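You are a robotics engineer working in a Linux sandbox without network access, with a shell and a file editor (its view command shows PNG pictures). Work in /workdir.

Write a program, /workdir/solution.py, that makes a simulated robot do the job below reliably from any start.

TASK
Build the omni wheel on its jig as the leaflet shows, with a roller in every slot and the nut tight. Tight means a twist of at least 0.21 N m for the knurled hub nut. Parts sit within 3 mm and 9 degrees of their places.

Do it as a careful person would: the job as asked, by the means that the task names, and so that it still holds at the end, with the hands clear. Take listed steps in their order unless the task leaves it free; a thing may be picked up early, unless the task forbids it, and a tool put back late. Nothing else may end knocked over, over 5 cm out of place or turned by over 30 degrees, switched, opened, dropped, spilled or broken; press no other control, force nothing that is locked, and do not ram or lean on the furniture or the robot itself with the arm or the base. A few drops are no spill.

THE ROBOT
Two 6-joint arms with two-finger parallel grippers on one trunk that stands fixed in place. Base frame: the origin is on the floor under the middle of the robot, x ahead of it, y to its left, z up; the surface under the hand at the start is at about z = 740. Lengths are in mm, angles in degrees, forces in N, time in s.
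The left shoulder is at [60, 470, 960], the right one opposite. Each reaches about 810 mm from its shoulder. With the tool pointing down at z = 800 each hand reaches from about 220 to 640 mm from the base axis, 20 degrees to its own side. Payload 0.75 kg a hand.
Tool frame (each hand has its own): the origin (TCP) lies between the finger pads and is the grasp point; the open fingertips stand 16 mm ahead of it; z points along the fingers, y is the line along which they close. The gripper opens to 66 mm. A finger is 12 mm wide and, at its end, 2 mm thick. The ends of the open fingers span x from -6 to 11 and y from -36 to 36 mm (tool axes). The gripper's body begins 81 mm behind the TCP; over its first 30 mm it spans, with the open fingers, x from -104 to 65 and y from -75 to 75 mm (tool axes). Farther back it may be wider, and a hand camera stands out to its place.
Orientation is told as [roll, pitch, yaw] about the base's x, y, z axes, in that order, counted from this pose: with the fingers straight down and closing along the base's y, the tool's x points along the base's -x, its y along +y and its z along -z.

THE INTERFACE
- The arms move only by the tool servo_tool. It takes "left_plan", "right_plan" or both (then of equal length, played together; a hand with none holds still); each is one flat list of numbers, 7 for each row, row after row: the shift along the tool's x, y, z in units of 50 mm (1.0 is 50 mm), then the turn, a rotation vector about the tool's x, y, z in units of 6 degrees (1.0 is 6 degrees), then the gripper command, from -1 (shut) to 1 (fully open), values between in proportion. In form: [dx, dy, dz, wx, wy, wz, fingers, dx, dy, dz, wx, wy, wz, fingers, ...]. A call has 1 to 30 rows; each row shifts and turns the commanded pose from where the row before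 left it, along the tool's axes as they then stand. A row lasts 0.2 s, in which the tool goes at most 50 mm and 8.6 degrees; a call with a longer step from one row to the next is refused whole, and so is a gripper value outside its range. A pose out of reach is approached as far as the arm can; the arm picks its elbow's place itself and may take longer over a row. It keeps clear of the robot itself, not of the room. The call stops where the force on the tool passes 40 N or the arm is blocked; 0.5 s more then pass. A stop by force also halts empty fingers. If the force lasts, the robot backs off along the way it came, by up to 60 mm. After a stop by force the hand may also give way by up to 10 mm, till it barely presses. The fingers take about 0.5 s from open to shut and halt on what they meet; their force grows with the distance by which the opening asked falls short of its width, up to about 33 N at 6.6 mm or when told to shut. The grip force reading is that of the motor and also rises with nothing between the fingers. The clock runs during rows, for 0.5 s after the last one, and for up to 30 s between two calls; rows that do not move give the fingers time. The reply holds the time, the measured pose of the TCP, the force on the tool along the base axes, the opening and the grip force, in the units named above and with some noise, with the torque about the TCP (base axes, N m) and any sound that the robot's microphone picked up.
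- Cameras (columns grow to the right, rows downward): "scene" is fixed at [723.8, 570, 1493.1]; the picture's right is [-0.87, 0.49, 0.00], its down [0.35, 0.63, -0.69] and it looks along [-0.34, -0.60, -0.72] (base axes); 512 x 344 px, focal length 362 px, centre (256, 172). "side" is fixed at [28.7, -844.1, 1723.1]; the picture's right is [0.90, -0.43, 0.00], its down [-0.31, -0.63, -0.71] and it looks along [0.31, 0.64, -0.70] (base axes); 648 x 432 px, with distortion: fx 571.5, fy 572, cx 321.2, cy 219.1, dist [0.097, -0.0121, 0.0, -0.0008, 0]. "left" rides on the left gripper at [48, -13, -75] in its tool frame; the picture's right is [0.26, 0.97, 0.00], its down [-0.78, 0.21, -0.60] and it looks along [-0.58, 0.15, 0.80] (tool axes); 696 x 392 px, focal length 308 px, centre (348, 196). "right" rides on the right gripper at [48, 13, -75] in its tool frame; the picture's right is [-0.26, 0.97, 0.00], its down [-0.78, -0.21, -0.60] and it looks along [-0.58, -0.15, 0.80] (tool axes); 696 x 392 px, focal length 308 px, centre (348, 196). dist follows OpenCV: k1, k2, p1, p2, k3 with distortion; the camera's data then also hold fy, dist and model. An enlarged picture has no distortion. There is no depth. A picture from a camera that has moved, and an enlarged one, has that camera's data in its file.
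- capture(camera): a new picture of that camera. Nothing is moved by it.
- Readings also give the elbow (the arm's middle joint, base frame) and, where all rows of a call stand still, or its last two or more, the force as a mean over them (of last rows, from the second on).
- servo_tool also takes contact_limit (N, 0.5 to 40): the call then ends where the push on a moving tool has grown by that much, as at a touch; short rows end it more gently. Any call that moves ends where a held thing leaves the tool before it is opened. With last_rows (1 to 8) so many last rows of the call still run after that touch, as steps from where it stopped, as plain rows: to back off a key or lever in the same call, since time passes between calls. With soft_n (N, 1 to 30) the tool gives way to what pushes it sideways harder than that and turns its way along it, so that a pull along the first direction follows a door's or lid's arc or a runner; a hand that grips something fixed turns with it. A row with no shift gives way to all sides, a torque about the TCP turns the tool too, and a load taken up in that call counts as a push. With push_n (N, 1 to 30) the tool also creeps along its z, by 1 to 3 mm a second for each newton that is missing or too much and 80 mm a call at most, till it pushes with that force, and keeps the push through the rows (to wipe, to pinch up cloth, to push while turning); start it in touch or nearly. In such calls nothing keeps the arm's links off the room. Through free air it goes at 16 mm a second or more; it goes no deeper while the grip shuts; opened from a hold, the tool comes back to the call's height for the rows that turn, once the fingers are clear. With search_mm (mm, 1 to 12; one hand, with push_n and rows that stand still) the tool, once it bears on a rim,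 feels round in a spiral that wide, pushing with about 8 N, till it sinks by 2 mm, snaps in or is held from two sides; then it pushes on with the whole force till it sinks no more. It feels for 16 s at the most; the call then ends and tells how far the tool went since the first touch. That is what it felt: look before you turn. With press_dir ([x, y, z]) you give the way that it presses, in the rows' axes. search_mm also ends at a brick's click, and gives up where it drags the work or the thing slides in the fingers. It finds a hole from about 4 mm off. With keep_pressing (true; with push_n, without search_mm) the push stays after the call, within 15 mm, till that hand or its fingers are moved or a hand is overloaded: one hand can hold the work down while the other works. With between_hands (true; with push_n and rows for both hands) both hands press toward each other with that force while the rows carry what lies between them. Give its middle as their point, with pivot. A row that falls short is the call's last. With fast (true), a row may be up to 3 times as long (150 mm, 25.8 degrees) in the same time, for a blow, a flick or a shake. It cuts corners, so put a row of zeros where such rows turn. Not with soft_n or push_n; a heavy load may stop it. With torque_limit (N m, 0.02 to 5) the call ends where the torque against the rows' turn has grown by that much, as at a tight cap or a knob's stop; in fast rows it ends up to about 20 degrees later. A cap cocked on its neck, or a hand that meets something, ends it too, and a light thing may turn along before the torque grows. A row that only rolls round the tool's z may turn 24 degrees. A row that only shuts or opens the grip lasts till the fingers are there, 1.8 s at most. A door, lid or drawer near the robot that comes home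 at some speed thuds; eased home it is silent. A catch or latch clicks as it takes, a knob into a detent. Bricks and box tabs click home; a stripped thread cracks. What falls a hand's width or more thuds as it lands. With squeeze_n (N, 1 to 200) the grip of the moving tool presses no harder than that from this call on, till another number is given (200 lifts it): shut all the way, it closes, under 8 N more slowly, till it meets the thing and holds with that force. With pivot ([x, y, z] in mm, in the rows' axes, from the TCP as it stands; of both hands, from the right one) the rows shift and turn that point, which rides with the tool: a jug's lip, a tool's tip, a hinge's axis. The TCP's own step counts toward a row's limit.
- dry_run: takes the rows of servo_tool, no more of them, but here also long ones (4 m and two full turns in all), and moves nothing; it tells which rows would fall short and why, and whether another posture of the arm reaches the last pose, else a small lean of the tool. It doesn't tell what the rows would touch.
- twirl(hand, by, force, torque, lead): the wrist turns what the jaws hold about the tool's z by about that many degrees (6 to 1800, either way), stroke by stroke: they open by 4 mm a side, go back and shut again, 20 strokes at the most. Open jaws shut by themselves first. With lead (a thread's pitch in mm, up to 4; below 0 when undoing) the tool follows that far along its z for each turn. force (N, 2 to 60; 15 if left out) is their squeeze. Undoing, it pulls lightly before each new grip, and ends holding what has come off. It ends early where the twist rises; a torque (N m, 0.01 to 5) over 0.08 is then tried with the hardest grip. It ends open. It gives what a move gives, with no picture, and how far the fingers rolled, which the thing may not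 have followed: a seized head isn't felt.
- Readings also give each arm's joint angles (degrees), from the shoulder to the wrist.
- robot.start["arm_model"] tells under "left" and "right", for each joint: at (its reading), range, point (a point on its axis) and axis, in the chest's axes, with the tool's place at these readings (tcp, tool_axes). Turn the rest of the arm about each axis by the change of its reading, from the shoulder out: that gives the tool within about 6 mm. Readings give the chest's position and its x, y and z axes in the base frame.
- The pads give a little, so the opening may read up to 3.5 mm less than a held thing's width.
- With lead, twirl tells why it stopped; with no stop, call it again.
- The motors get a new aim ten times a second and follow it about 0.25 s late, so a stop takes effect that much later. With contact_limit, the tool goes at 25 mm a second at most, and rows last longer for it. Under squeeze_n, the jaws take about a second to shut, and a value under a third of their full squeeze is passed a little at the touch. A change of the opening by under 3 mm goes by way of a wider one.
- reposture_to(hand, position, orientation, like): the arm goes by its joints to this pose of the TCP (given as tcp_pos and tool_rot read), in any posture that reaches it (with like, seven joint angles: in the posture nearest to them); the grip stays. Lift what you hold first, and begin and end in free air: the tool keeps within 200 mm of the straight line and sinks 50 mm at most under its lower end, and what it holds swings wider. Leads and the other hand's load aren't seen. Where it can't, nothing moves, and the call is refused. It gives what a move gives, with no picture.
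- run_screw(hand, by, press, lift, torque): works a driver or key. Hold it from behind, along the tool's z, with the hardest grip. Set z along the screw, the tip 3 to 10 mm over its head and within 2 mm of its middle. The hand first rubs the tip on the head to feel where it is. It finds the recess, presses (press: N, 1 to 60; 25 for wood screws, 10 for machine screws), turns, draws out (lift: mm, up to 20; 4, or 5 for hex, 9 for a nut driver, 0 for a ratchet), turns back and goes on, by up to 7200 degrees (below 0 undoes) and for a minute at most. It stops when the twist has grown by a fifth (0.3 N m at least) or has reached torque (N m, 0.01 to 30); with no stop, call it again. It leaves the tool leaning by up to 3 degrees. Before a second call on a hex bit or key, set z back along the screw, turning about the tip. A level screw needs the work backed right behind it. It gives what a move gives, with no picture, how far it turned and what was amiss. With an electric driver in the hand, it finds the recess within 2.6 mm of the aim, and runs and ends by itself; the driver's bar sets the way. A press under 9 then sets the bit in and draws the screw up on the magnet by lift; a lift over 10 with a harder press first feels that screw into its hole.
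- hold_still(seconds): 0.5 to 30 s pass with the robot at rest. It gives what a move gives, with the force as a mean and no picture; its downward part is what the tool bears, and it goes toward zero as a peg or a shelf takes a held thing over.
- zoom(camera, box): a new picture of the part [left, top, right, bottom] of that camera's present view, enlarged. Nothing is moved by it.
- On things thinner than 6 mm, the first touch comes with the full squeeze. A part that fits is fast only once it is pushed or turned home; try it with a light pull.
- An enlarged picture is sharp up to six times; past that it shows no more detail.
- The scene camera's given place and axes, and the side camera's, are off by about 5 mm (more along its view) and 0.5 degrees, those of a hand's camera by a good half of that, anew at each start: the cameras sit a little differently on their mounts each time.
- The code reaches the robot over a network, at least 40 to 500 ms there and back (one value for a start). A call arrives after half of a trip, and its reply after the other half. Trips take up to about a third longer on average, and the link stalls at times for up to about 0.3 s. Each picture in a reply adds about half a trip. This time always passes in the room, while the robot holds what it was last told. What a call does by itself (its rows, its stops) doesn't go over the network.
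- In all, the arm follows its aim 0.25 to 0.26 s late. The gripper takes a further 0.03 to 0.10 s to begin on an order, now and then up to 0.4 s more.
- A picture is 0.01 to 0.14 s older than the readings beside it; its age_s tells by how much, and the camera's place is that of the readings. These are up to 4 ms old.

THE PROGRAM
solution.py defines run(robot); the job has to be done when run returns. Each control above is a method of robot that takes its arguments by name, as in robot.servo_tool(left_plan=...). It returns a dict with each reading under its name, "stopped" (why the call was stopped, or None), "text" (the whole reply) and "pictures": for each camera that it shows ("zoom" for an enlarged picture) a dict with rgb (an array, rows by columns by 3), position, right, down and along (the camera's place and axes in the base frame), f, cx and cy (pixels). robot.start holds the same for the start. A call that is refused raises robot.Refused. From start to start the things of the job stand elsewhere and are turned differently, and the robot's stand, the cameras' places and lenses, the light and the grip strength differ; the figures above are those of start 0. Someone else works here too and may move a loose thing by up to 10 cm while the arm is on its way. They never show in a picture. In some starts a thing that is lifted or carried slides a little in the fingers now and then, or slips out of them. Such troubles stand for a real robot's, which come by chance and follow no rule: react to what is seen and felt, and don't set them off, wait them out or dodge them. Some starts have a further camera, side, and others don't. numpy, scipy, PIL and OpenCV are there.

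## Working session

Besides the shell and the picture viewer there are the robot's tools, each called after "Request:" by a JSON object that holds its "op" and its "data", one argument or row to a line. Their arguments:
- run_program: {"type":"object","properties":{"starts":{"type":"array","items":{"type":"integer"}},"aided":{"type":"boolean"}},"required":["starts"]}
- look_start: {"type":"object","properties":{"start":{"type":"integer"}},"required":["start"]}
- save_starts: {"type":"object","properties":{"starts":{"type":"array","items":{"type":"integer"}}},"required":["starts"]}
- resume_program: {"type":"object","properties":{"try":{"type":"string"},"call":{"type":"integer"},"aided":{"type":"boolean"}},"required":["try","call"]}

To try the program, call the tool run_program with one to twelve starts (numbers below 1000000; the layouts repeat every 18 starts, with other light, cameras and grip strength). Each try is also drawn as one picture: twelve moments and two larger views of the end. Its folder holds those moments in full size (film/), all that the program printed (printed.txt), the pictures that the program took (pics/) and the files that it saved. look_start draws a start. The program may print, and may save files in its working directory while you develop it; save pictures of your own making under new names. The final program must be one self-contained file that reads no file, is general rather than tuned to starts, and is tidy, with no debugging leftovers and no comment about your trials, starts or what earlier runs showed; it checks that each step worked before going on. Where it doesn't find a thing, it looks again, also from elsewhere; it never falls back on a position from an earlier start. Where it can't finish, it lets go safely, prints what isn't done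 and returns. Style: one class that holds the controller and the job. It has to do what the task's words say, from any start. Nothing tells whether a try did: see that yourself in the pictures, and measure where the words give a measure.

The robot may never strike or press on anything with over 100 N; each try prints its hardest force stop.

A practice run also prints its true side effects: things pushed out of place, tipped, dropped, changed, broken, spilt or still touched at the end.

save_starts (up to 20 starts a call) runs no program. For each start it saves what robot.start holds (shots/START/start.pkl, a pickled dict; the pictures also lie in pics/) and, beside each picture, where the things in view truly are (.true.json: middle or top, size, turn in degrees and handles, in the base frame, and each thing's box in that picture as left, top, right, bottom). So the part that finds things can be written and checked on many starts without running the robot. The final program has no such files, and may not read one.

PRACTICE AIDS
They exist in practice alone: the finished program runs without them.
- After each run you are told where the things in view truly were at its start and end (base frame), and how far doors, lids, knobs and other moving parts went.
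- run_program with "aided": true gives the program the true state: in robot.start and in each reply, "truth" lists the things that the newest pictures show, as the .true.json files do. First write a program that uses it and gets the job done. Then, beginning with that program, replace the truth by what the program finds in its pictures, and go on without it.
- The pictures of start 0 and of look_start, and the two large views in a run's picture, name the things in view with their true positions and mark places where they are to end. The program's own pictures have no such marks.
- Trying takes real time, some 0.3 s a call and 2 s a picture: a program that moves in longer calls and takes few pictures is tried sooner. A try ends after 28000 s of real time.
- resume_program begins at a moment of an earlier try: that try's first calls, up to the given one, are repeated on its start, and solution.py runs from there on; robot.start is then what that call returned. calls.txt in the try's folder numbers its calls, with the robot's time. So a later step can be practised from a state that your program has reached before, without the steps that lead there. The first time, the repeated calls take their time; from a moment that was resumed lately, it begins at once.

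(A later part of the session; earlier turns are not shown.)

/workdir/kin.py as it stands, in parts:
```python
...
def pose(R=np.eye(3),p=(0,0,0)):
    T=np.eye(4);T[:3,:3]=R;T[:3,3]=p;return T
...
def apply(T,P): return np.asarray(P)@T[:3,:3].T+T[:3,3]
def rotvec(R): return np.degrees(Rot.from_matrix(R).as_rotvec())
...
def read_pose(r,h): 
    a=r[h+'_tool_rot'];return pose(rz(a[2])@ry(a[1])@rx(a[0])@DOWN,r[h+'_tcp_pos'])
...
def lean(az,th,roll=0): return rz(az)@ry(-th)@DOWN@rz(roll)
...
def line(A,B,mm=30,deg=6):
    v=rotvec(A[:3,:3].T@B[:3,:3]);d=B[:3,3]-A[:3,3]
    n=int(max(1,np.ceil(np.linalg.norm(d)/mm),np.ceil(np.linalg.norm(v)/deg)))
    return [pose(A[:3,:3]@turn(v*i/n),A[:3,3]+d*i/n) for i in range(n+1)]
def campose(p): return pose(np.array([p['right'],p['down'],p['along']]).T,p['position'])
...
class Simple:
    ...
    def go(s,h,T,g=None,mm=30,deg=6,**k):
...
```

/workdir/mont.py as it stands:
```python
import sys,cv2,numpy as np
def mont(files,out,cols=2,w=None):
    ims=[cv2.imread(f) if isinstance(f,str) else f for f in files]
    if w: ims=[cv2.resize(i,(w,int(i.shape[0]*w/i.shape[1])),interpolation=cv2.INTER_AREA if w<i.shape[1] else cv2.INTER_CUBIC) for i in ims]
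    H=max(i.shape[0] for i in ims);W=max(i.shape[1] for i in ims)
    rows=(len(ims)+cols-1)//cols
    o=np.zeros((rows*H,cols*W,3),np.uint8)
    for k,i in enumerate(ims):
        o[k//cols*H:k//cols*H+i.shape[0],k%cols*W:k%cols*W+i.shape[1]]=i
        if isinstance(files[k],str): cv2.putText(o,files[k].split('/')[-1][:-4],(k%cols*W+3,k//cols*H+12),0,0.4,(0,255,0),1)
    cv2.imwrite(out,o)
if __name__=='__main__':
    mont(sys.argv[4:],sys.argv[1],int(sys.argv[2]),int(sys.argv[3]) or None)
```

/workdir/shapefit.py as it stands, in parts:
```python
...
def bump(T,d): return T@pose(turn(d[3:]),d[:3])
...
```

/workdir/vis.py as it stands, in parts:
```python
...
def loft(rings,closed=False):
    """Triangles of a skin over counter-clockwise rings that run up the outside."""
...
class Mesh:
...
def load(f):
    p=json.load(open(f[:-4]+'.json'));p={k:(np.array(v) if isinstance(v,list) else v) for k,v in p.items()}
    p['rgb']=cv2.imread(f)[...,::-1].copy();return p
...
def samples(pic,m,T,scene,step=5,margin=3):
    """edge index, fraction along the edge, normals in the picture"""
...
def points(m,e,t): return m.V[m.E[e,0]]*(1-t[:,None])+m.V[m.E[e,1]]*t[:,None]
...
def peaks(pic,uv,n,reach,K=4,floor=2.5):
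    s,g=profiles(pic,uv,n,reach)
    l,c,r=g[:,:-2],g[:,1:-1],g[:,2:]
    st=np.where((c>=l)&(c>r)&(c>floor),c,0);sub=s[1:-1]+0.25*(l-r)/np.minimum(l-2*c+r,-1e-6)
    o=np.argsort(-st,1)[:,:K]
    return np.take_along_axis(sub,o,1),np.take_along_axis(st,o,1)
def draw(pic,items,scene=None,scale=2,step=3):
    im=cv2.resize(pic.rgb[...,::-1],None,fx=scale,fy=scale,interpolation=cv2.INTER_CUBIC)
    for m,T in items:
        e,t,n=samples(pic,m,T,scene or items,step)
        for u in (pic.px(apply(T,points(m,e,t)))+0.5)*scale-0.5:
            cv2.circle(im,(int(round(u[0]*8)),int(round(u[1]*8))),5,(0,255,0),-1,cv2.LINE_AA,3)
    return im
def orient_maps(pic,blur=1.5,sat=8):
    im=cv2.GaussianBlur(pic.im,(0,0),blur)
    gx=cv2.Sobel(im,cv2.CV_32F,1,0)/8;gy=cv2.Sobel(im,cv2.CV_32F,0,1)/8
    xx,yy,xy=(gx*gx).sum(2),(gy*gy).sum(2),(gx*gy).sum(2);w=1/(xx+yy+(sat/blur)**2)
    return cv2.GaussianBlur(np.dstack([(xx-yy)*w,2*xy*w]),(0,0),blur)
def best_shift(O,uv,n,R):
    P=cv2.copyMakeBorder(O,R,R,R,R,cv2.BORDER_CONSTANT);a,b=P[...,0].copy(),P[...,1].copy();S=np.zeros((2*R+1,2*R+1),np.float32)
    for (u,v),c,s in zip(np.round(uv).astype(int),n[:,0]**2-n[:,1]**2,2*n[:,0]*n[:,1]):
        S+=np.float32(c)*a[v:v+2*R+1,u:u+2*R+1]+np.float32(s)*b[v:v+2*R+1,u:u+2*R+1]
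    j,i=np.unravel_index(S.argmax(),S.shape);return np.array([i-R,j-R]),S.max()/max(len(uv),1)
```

View /workdir/v/a.png

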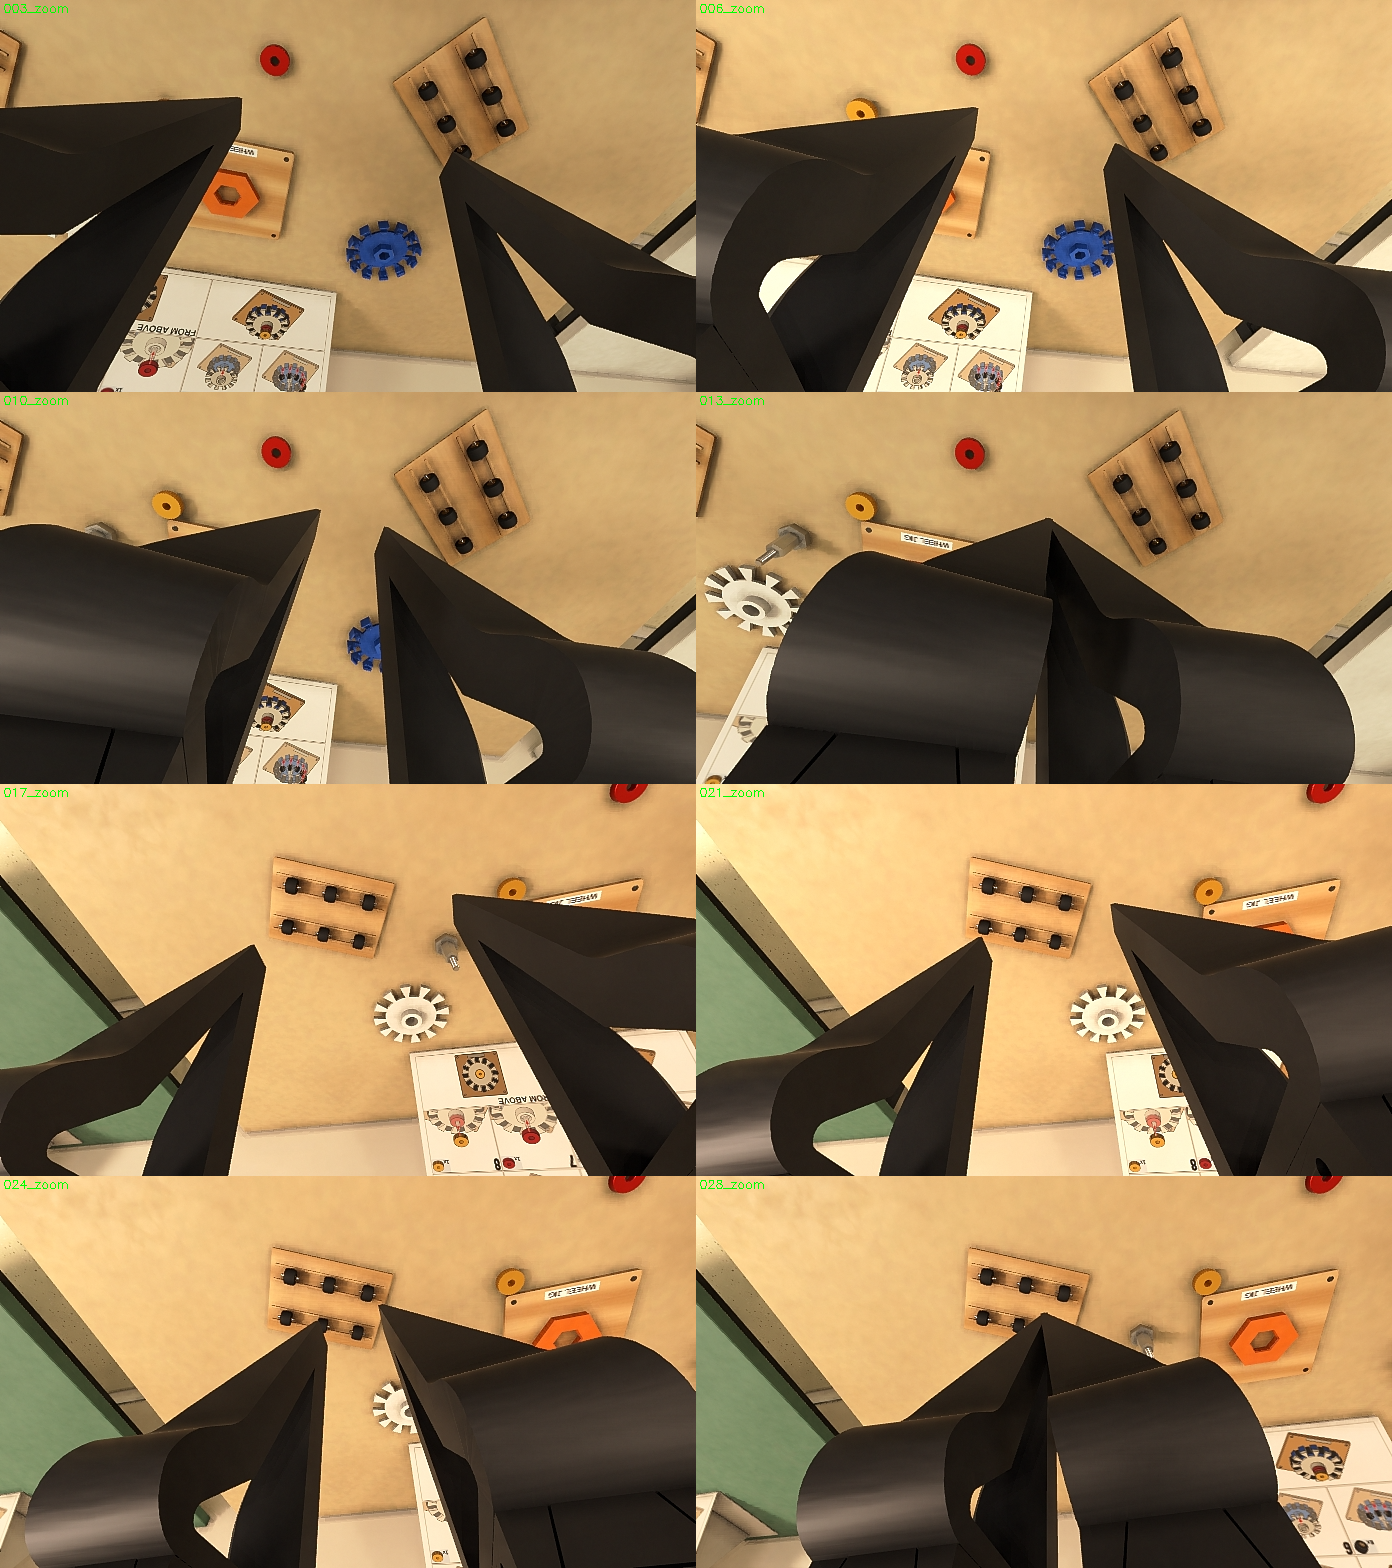

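View /workdir/v/b.png

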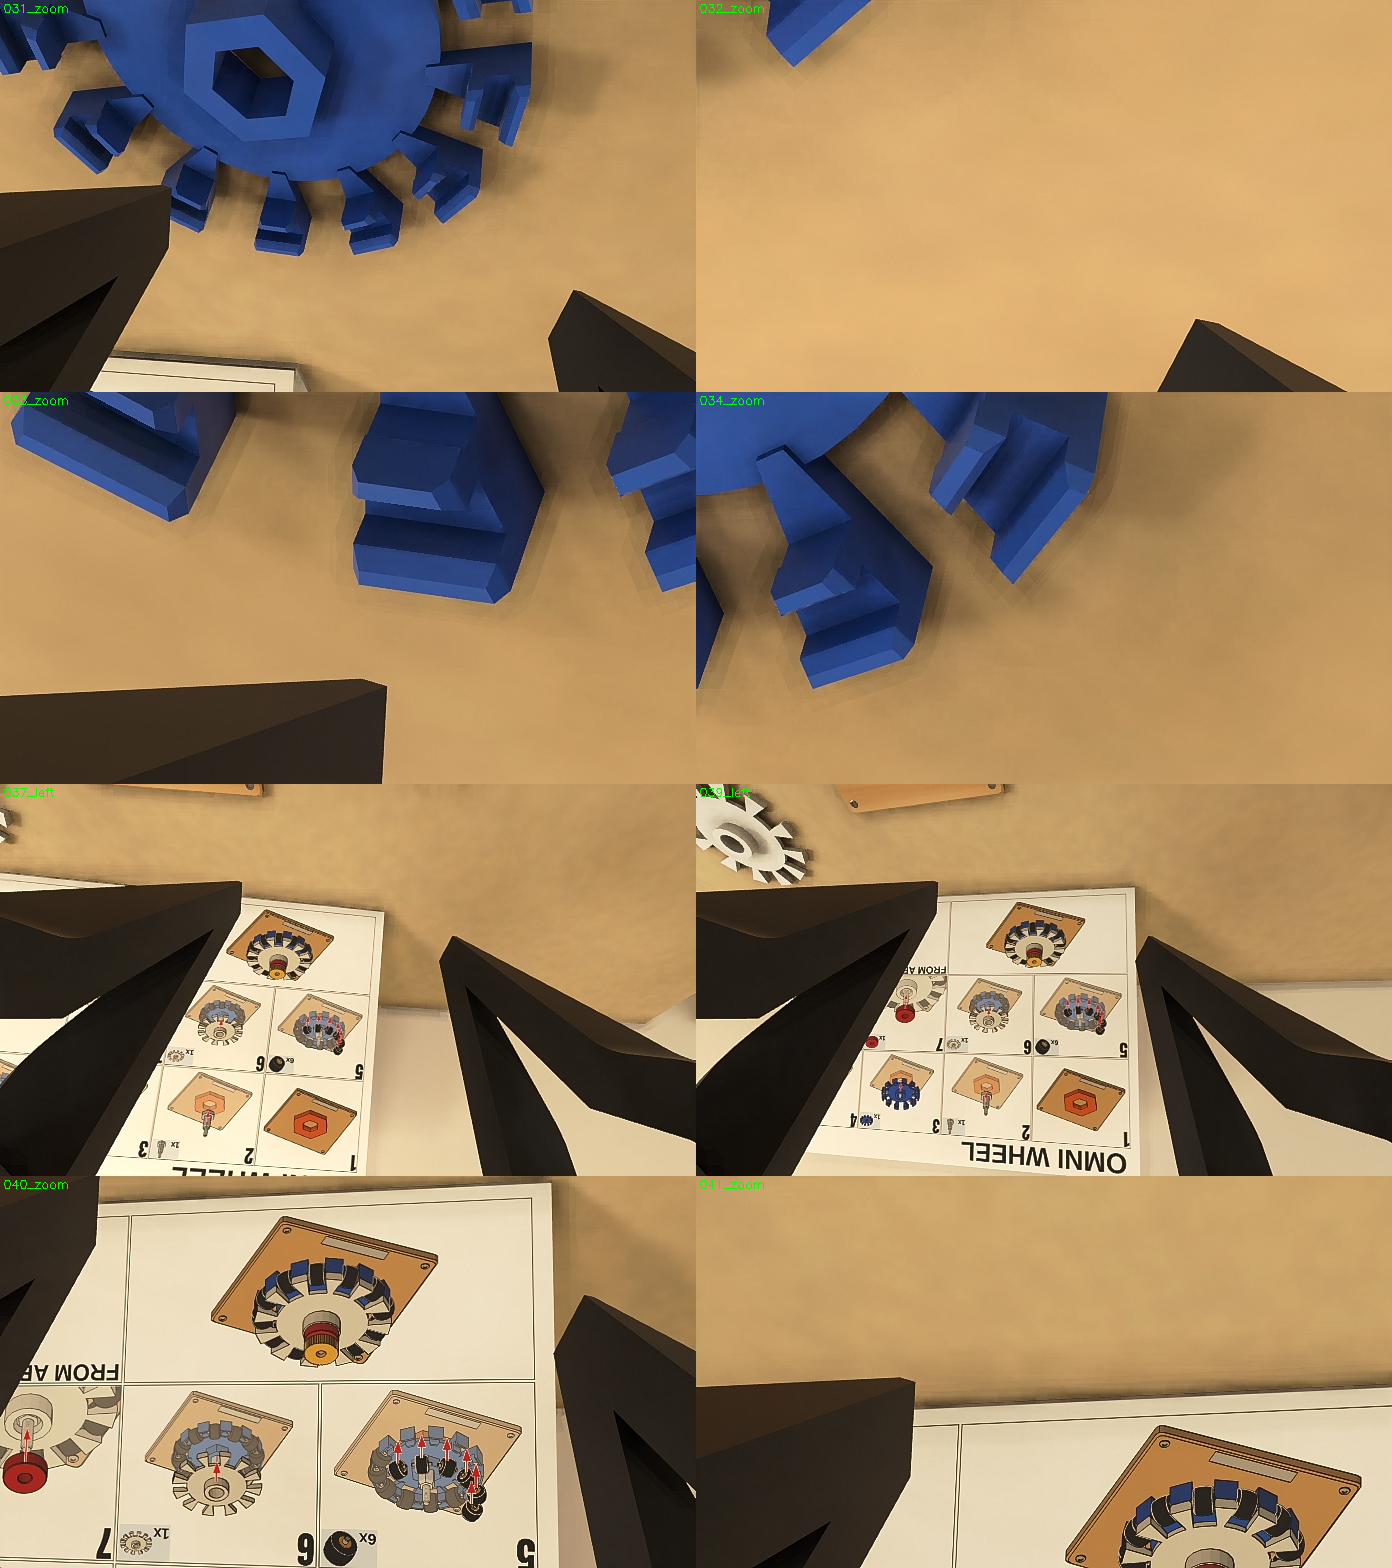

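View /workdir/v/c.png

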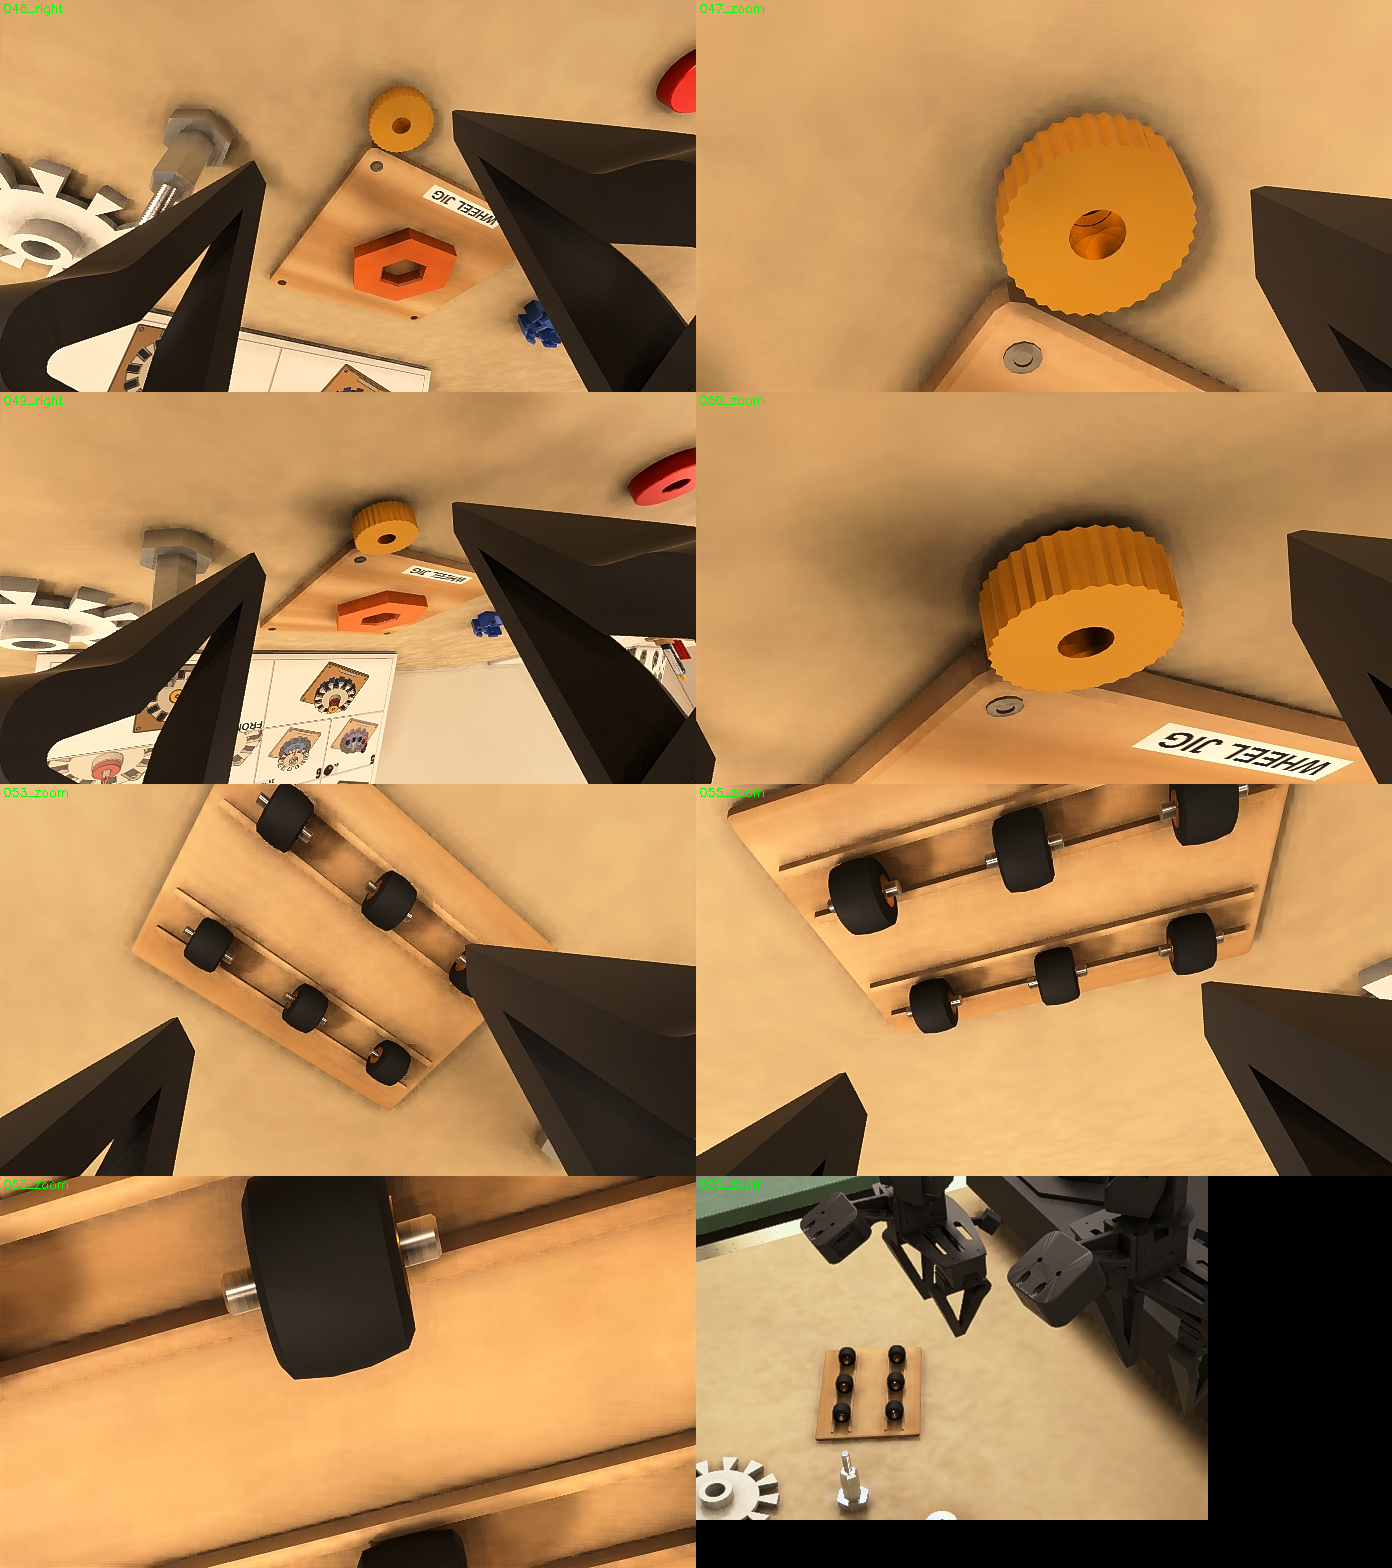

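```bash
cd /workdir; cat > solution.py <<'E'
import sys;sys.path.insert(0,'/workdir')
from kin import *
import pickle
def run(robot):
    s=Simple(robot);log=[]
    s.go('left',pose(lean(-45,0,0),[430,130,950]))
    s.go('right',pose(lean(60,40,0),[330,-110,1020]))
    for yaw,g in ((-25,1),(-25,-0.4),(65,-0.4),(65,1),(-115,-0.4)):
        s.go('left',pose(lean(yaw,0,0),[430,130,930]),g);s.go('left',s.cmd['left'])
        p=robot.zoom(camera='right',box=[150,30,600,390])['pictures']['zoom'];log.append((s.r,p))
    pickle.dump(log,open('log.pkl','wb'))
    s.go('left',read_pose(robot.start,'left'),1)
    s.go('right',pose(lean(30,20,0),[560,-170,1000]))
    robot.capture(camera='right')
    robot.zoom(camera='right',box=[240,230,440,390])
    s.go('right',read_pose(robot.start,'right'))
    s.go('left',pose(lean(-10,20,0),[600,130,1000]))
    robot.zoom(camera='left',box=[260,200,400,290])
E
```

```text
(no output)
```

Request:
{"op": "run_program", "data": {
  "starts": [0],
  "aided": true
}}

```text
start 0: the program ran to its end; ended at 36 s after 24 calls; force stops 0; side effects: none; picture: runs/006_start0/film.png
truly, at the start (base frame, mm): hexagon hub middle [530.0, -151.0, 773.0], turned -61.0 degrees; slotted plate middle [632.0, 239.0, 748.0], turned -87.0 degrees; spoked plate middle [648.0, -215.0, 750.0], turned -104.0 degrees; clamp collar middle [387.0, 38.0, 744.0], turned -128.0 degrees; rubber roller middle [393.0, 314.0, 756.0], turned -130.0 degrees; rubber roller middle [363.0, 277.0, 756.0], turned -130.0 degrees; rubber roller middle [332.0, 240.0, 756.0], turned -130.0 degrees; rubber roller middle [437.0, 278.0, 756.0], turned -130.0 degrees; rubber roller middle [406.0, 241.0, 756.0], turned -130.0 degrees; rubber roller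 middle [375.0, 204.0, 756.0], turned -130.0 degrees; rubber roller middle [445.0, -241.0, 756.0], turned -116.0 degrees; rubber roller middle [424.0, -285.0, 756.0], turned -116.0 degrees; rubber roller middle [403.0, -328.0, 756.0], turned -116.0 degrees; rubber roller middle [495.0, -266.0, 756.0], turned -116.0 degrees; rubber roller middle [474.0, -309.0, 756.0], turned -116.0 degrees; rubber roller middle [454.0, -352.0, 756.0], turned -116.0 degrees
truly, at the end (base frame, mm): hexagon hub middle [530.0, -151.0, 773.0], turned -61.0 degrees; slotted plate middle [632.0, 239.0, 748.0], turned -87.0 degrees; spoked plate middle [648.0, -215.0, 750.0], turned -104.0 degrees; clamp collar middle [387.0, 38.0, 744.0], turned -128.0 degrees; rubber roller middle [393.0, 314.0, 756.0], turned -130.0 degrees; rubber roller middle [363.0, 277.0, 756.0], turned -130.0 degrees; rubber roller middle [332.0, 240.0, 756.0], turned -130.0 degrees; rubber roller middle [437.0, 278.0, 756.0], turned -130.0 degrees; rubber roller middle [406.0, 241.0, 756.0], turned -130.0 degrees; rubber roller middle [375.0, 204.0, 756.0], turned -130.0 degrees; rubber roller middle [445.0, -241.0, 756.0], turned -116.0 degrees; rubber roller middle [424.0, -285.0, 756.0], turned -116.0 degrees; rubber roller middle [403.0, -328.0, 756.0], turned -116.0 degrees; rubber roller middle [495.0, -266.0, 756.0], turned -116.0 degrees; rubber roller middle [474.0, -309.0, 756.0], turned -116.0 degrees; rubber roller middle [454.0, -352.0, 756.0], turned -116.0 degrees
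```

```bash
cd /workdir; d=$(ls -d runs/* | tail -1); f=($(ls $d/pics/*.png | tail -n +5)); python3 mont.py v/a.png 2 0 ${f[@]:0:8}
```

```text
(no output)
```

View /workdir/v/a.png

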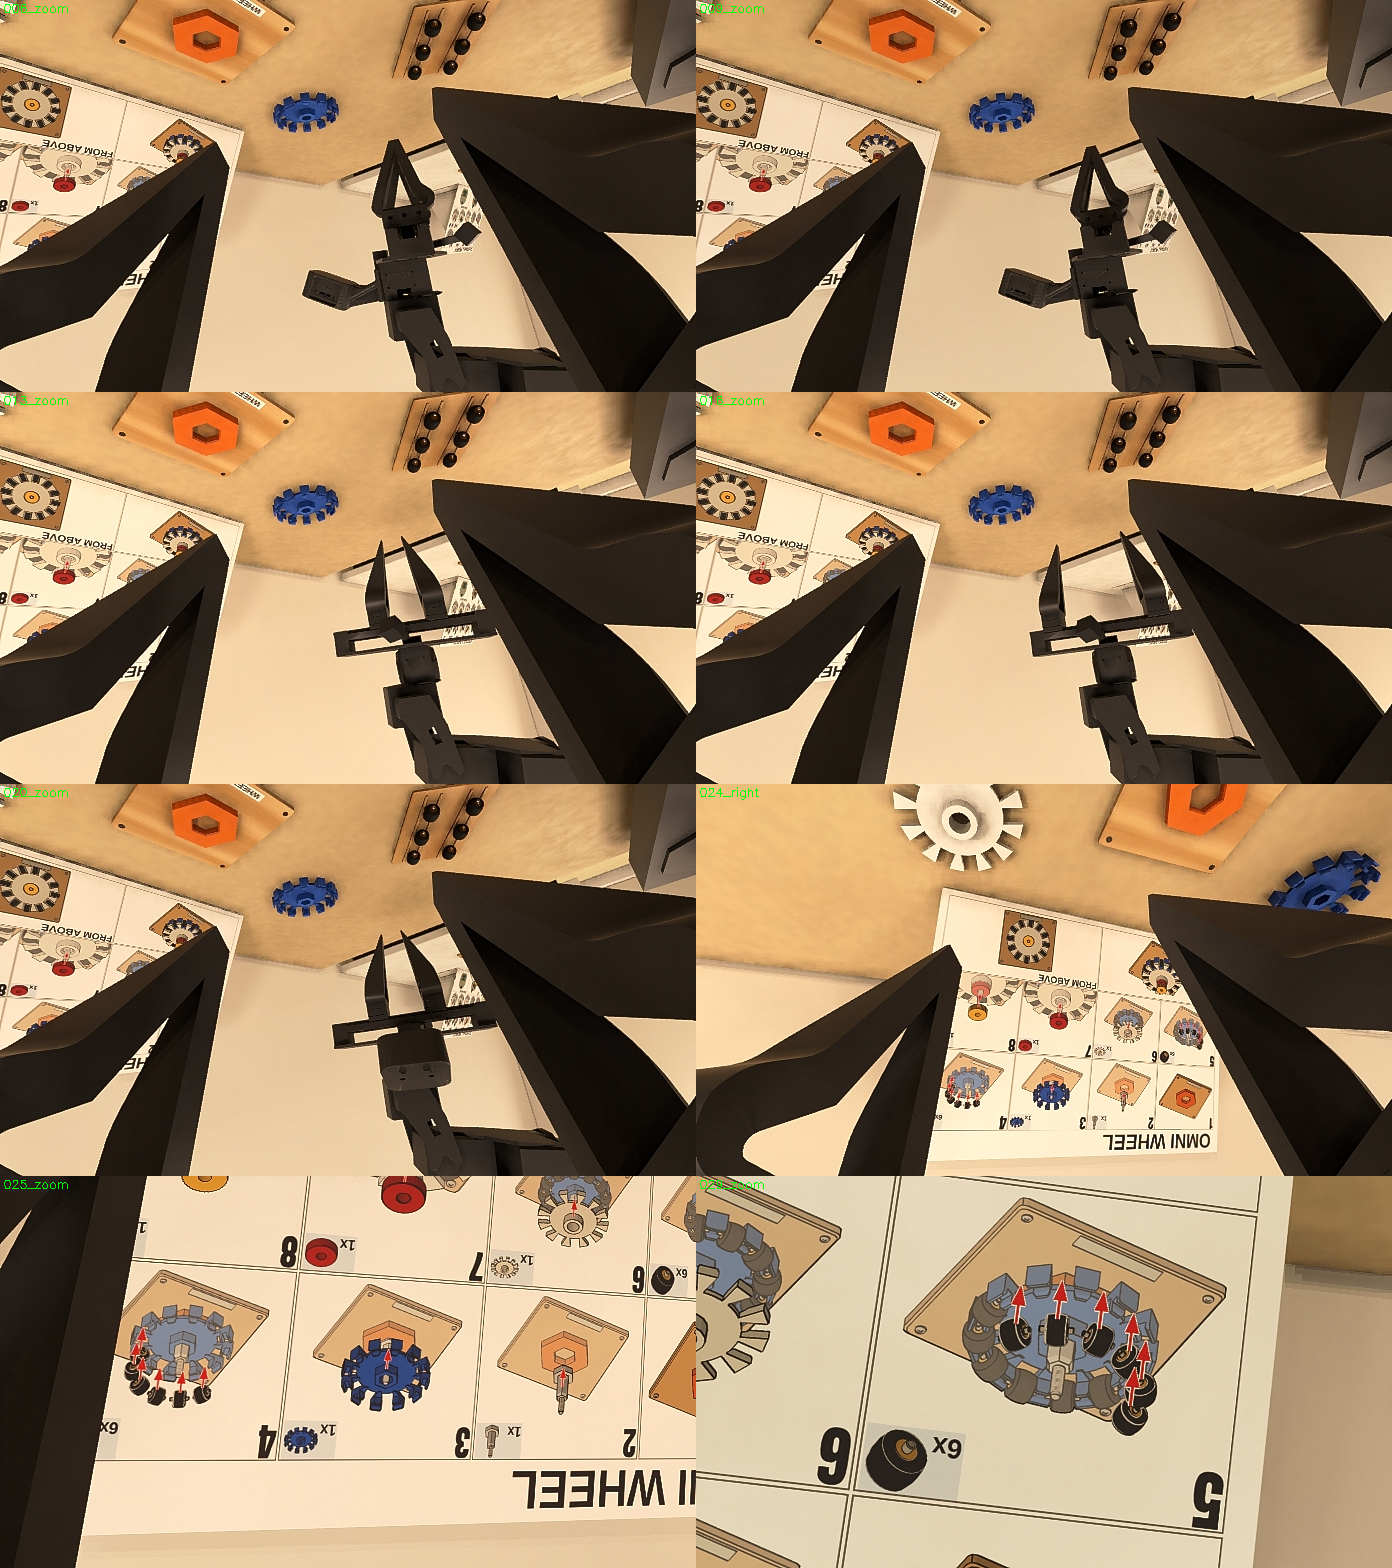

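```bash
cd /workdir; cat > t3.py <<'E'
from shapefit import *
import pickle
log=pickle.load(open('runs/006_start0/log.pkl','rb'))
o=[]
for i,ax in ((1,0),(2,1)):
    r,p=log[i];pic=Pic(p);T=inv(pic.T)@read_pose(r,'left');print(inv(T)[:3,3])
    a,zz=np.meshgrid(np.arange(-130,110,0.35),np.arange(40,-230,-0.35))
    P=np.zeros(a.shape+(3,));P[...,ax]=a;P[...,2]=zz
    uv=pic.px(apply(T,P)).astype(np.float32)
    im=cv2.remap((255*(pic.rgb[...,::-1]/255.)**0.6).astype(np.uint8),uv[...,0],uv[...,1],cv2.INTER_CUBIC)
    for x in range(-120,110,20): u=int((x+130)/.35);cv2.line(im,(u,0),(u,2000),(0,200,0),1);cv2.putText(im,str(x),(u,12),0,.4,(0,0,255))
    for y in range(20,-230,-20): u=int((40-y)/.35);cv2.line(im,(0,u),(2000,u),(0,200,0),1);cv2.putText(im,str(y),(0,u),0,.4,(0,0,255))
    o.append(im)
mont(o,'v/a.png',2)
E
python3 t3.py
```

```text
[   8.16 -343.7  -108.86]
[ 343.47    5.09 -111.43]
```

View /workdir/v/a.png

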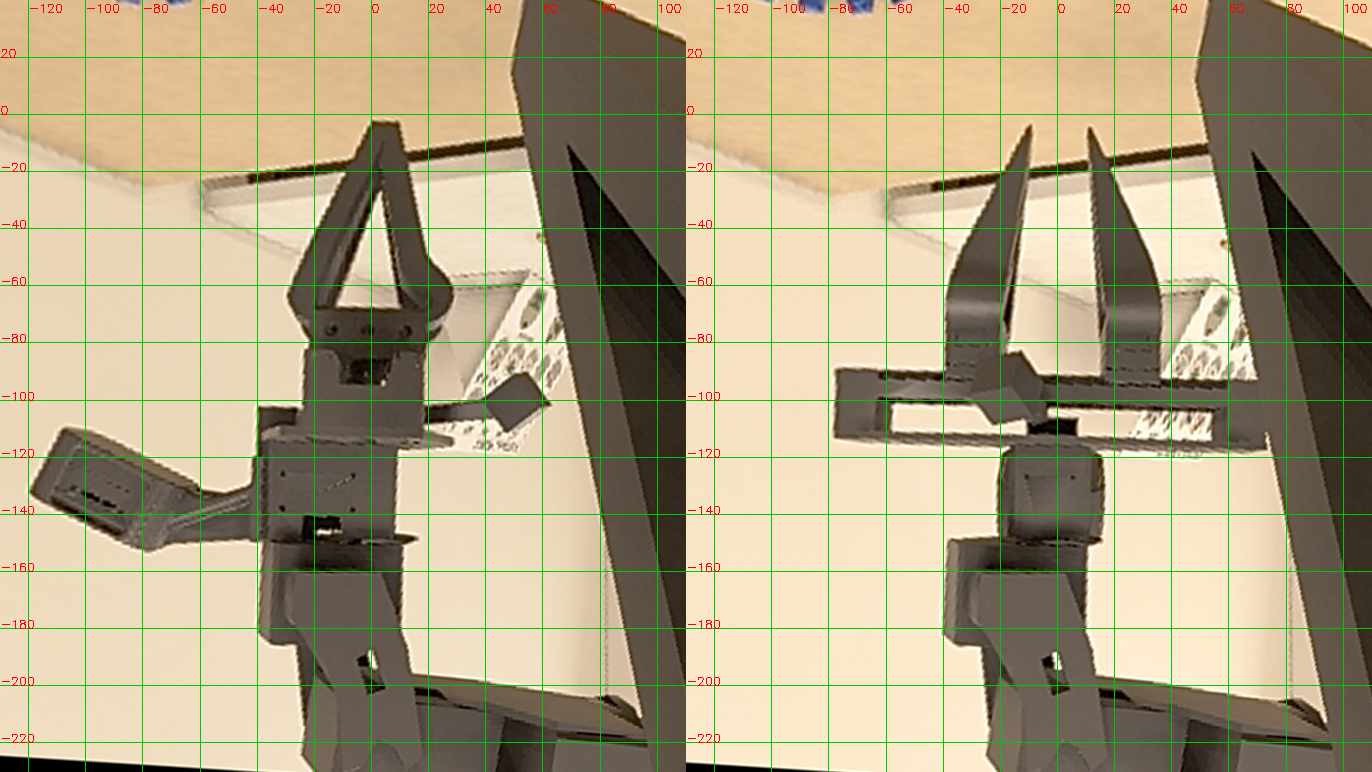

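```bash
cd /workdir; cat > t4.py <<'E'
from shapefit import *
import pickle
FIN=dict(xa=-1,xb=9,t=1.5,xa2=-18,xb2=17,s=3.5,t2=17,xa3=-18,xb3=17,gap=0.)
def fingers(p,w):
    z=-22
    r0=np.array([[p['xa2'],p['s'],z],[p['xb2'],p['s'],z],[p['xb3'],p['t2'],z],[p['xa3'],p['t2'],z]])
    r1=np.array([[p['xa'],0,16],[p['xb'],0,16],[p['xb'],p['t'],16],[p['xa'],p['t'],16]])
    a=[r+[0,w/2+p['gap'],0] for r in (r0,r1)]
    return [loft(a),loft([(r*[1,-1,1])[::-1] for r in a])]
st=pickle.load(open('shots/0/start.pkl','rb'))
d='runs/005_start0/pics/%03d_zoom.png'
V=[];C=[]
for h,fs,ws in (('left',(3,6,10,13),(65.9,43,20.2,0)),('right',(17,21,24,28),(66,42.7,19.9,0))):
    C.append(inv(campose(st['pictures'][h]))@read_pose(st,h))
    for f,w in zip(fs,ws): V.append((Pic(load(d%f)),w,len(C)-1))
for f in (33,32): V.append((Pic(load(d%f)),66,0))
for f in (47,50,55): V.append((Pic(load(d%f)),66,1))
C0=[c.copy() for c in C]
for c in range(2):
    pic,w,_=V[4*c];m=Mesh(fingers(FIN,w));e,t,n=samples(pic,m,C[c],[(m,C[c])],3);X=points(m,e,t);k=X[:,2]>-5
    sh,s=best_shift(orient_maps(pic),pic.px(apply(C[c],X))[k],n[k],20);print(sh,s);C[c][:2,3]+=sh*100/308
P=dict(FIN);free=list(P);acc=[np.zeros(6),np.zeros(6)]
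for it,sg in enumerate((8,8,8,6,6,6,5,4,3,3,2,2,1.5,1.5,1,1,0.7,0.7,0.7)):
    nf=len(free);n=nf+12;H=np.diag([1.]*nf+[.1,.1,.1,300,300,300]*2);b=np.zeros(n);res=[]
    for c in range(2): b[nf+6*c:nf+6*c+6]=-np.diag(H)[nf+6*c:nf+6*c+6]*np.r_[(inv(C0[c])@C[c])[:3,3],rotvec((inv(C0[c])@C[c])[:3,:3])]
    for pic,w,c in V:
        T=C[c];m=Mesh(fingers(P,w));dV=[(Mesh(fingers({**P,k:P[k]+1e-3},w)).V-m.V)/1e-3 for k in free]
        e,t,nr=samples(pic,m,T,[(m,T)],3);X=points(m,e,t);k=X[:,2]>(-21 if w>30 else -5);e,t,nr,X=e[k],t[k],nr[k],X[k];uv=pic.px(apply(T,X))
        sgg=sg*(pic.f/308)**.5
        off,stt=peaks(pic,uv,nr,int(3*sgg+2))
        ww=np.minimum(stt,80)*np.exp(-off**2/2/(1.5*sgg)**2);k=ww.argmax(1);i=np.arange(len(k));r=off[i,k]
        W=ww[i,k]/(ww.sum(1)+10)/(1+(r/sgg)**2)/sgg**2
        J=np.zeros((len(r),n))
        for j in range(nf):
            D=dV[j][m.E[e,0]]*(1-t[:,None])+dV[j][m.E[e,1]]*t[:,None]
            J[:,j]=((pic.px(apply(T,X+D*1e-3))-uv)*nr).sum(1)/1e-3
        for j in range(6): J[:,nf+6*c+j]=((pic.px(apply(bump(T,np.eye(6)[j]*1e-3),X))-uv)*nr).sum(1)/1e-3
        H+=J.T@(J*W[:,None]);b+=J.T@(W*r);res.append(np.mean((np.abs(r)<1)&(stt[i,k]>0)))
    dd=np.linalg.solve(H,b)
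    for j,k in enumerate(free): P[k]+=dd[j]
    C=[bump(T,dd[nf+6*v:nf+6*v+6]) for v,T in enumerate(C)]
print({k:round(float(v),2) for k,v in P.items()},np.array(res))
for a,b in zip(C0,C): print(inv(a)[:3,3],inv(b)[:3,3],rotvec((inv(a)@b)[:3,:3]))
mont([draw(pic,[(Mesh(fingers(P,w)),C[c])],scale=1,step=5) for pic,w,c in [V[i] for i in (0,2,4,6,8,12)]],'v/a.png',2)
E
python3 t4.py
```

```text
[-4 -4] 0.43162596
[ 6 10] 0.7508129
{'xa': -2.7, 'xb': 8.13, 't': -0.11, 'xa2': -15.03, 'xb2': 20.57, 's': 3.41, 't2': 19.3, 'xa3': -18.32, 'xb3': 14.6, 'gap': 0.05} [0.69 0.61 0.81 0.79 0.85 0.8  0.96 0.29 0.38 0.33 0.92 0.84 0.76]
[ 47.99 -11.85 -74.57] [ 45.49 -11.67 -71.54] [-0.01  0.2   0.3 ]
[ 48.35  12.56 -75.3 ] [ 49.94  11.35 -75.66] [ 0.09 -0.21 -0.16]
```

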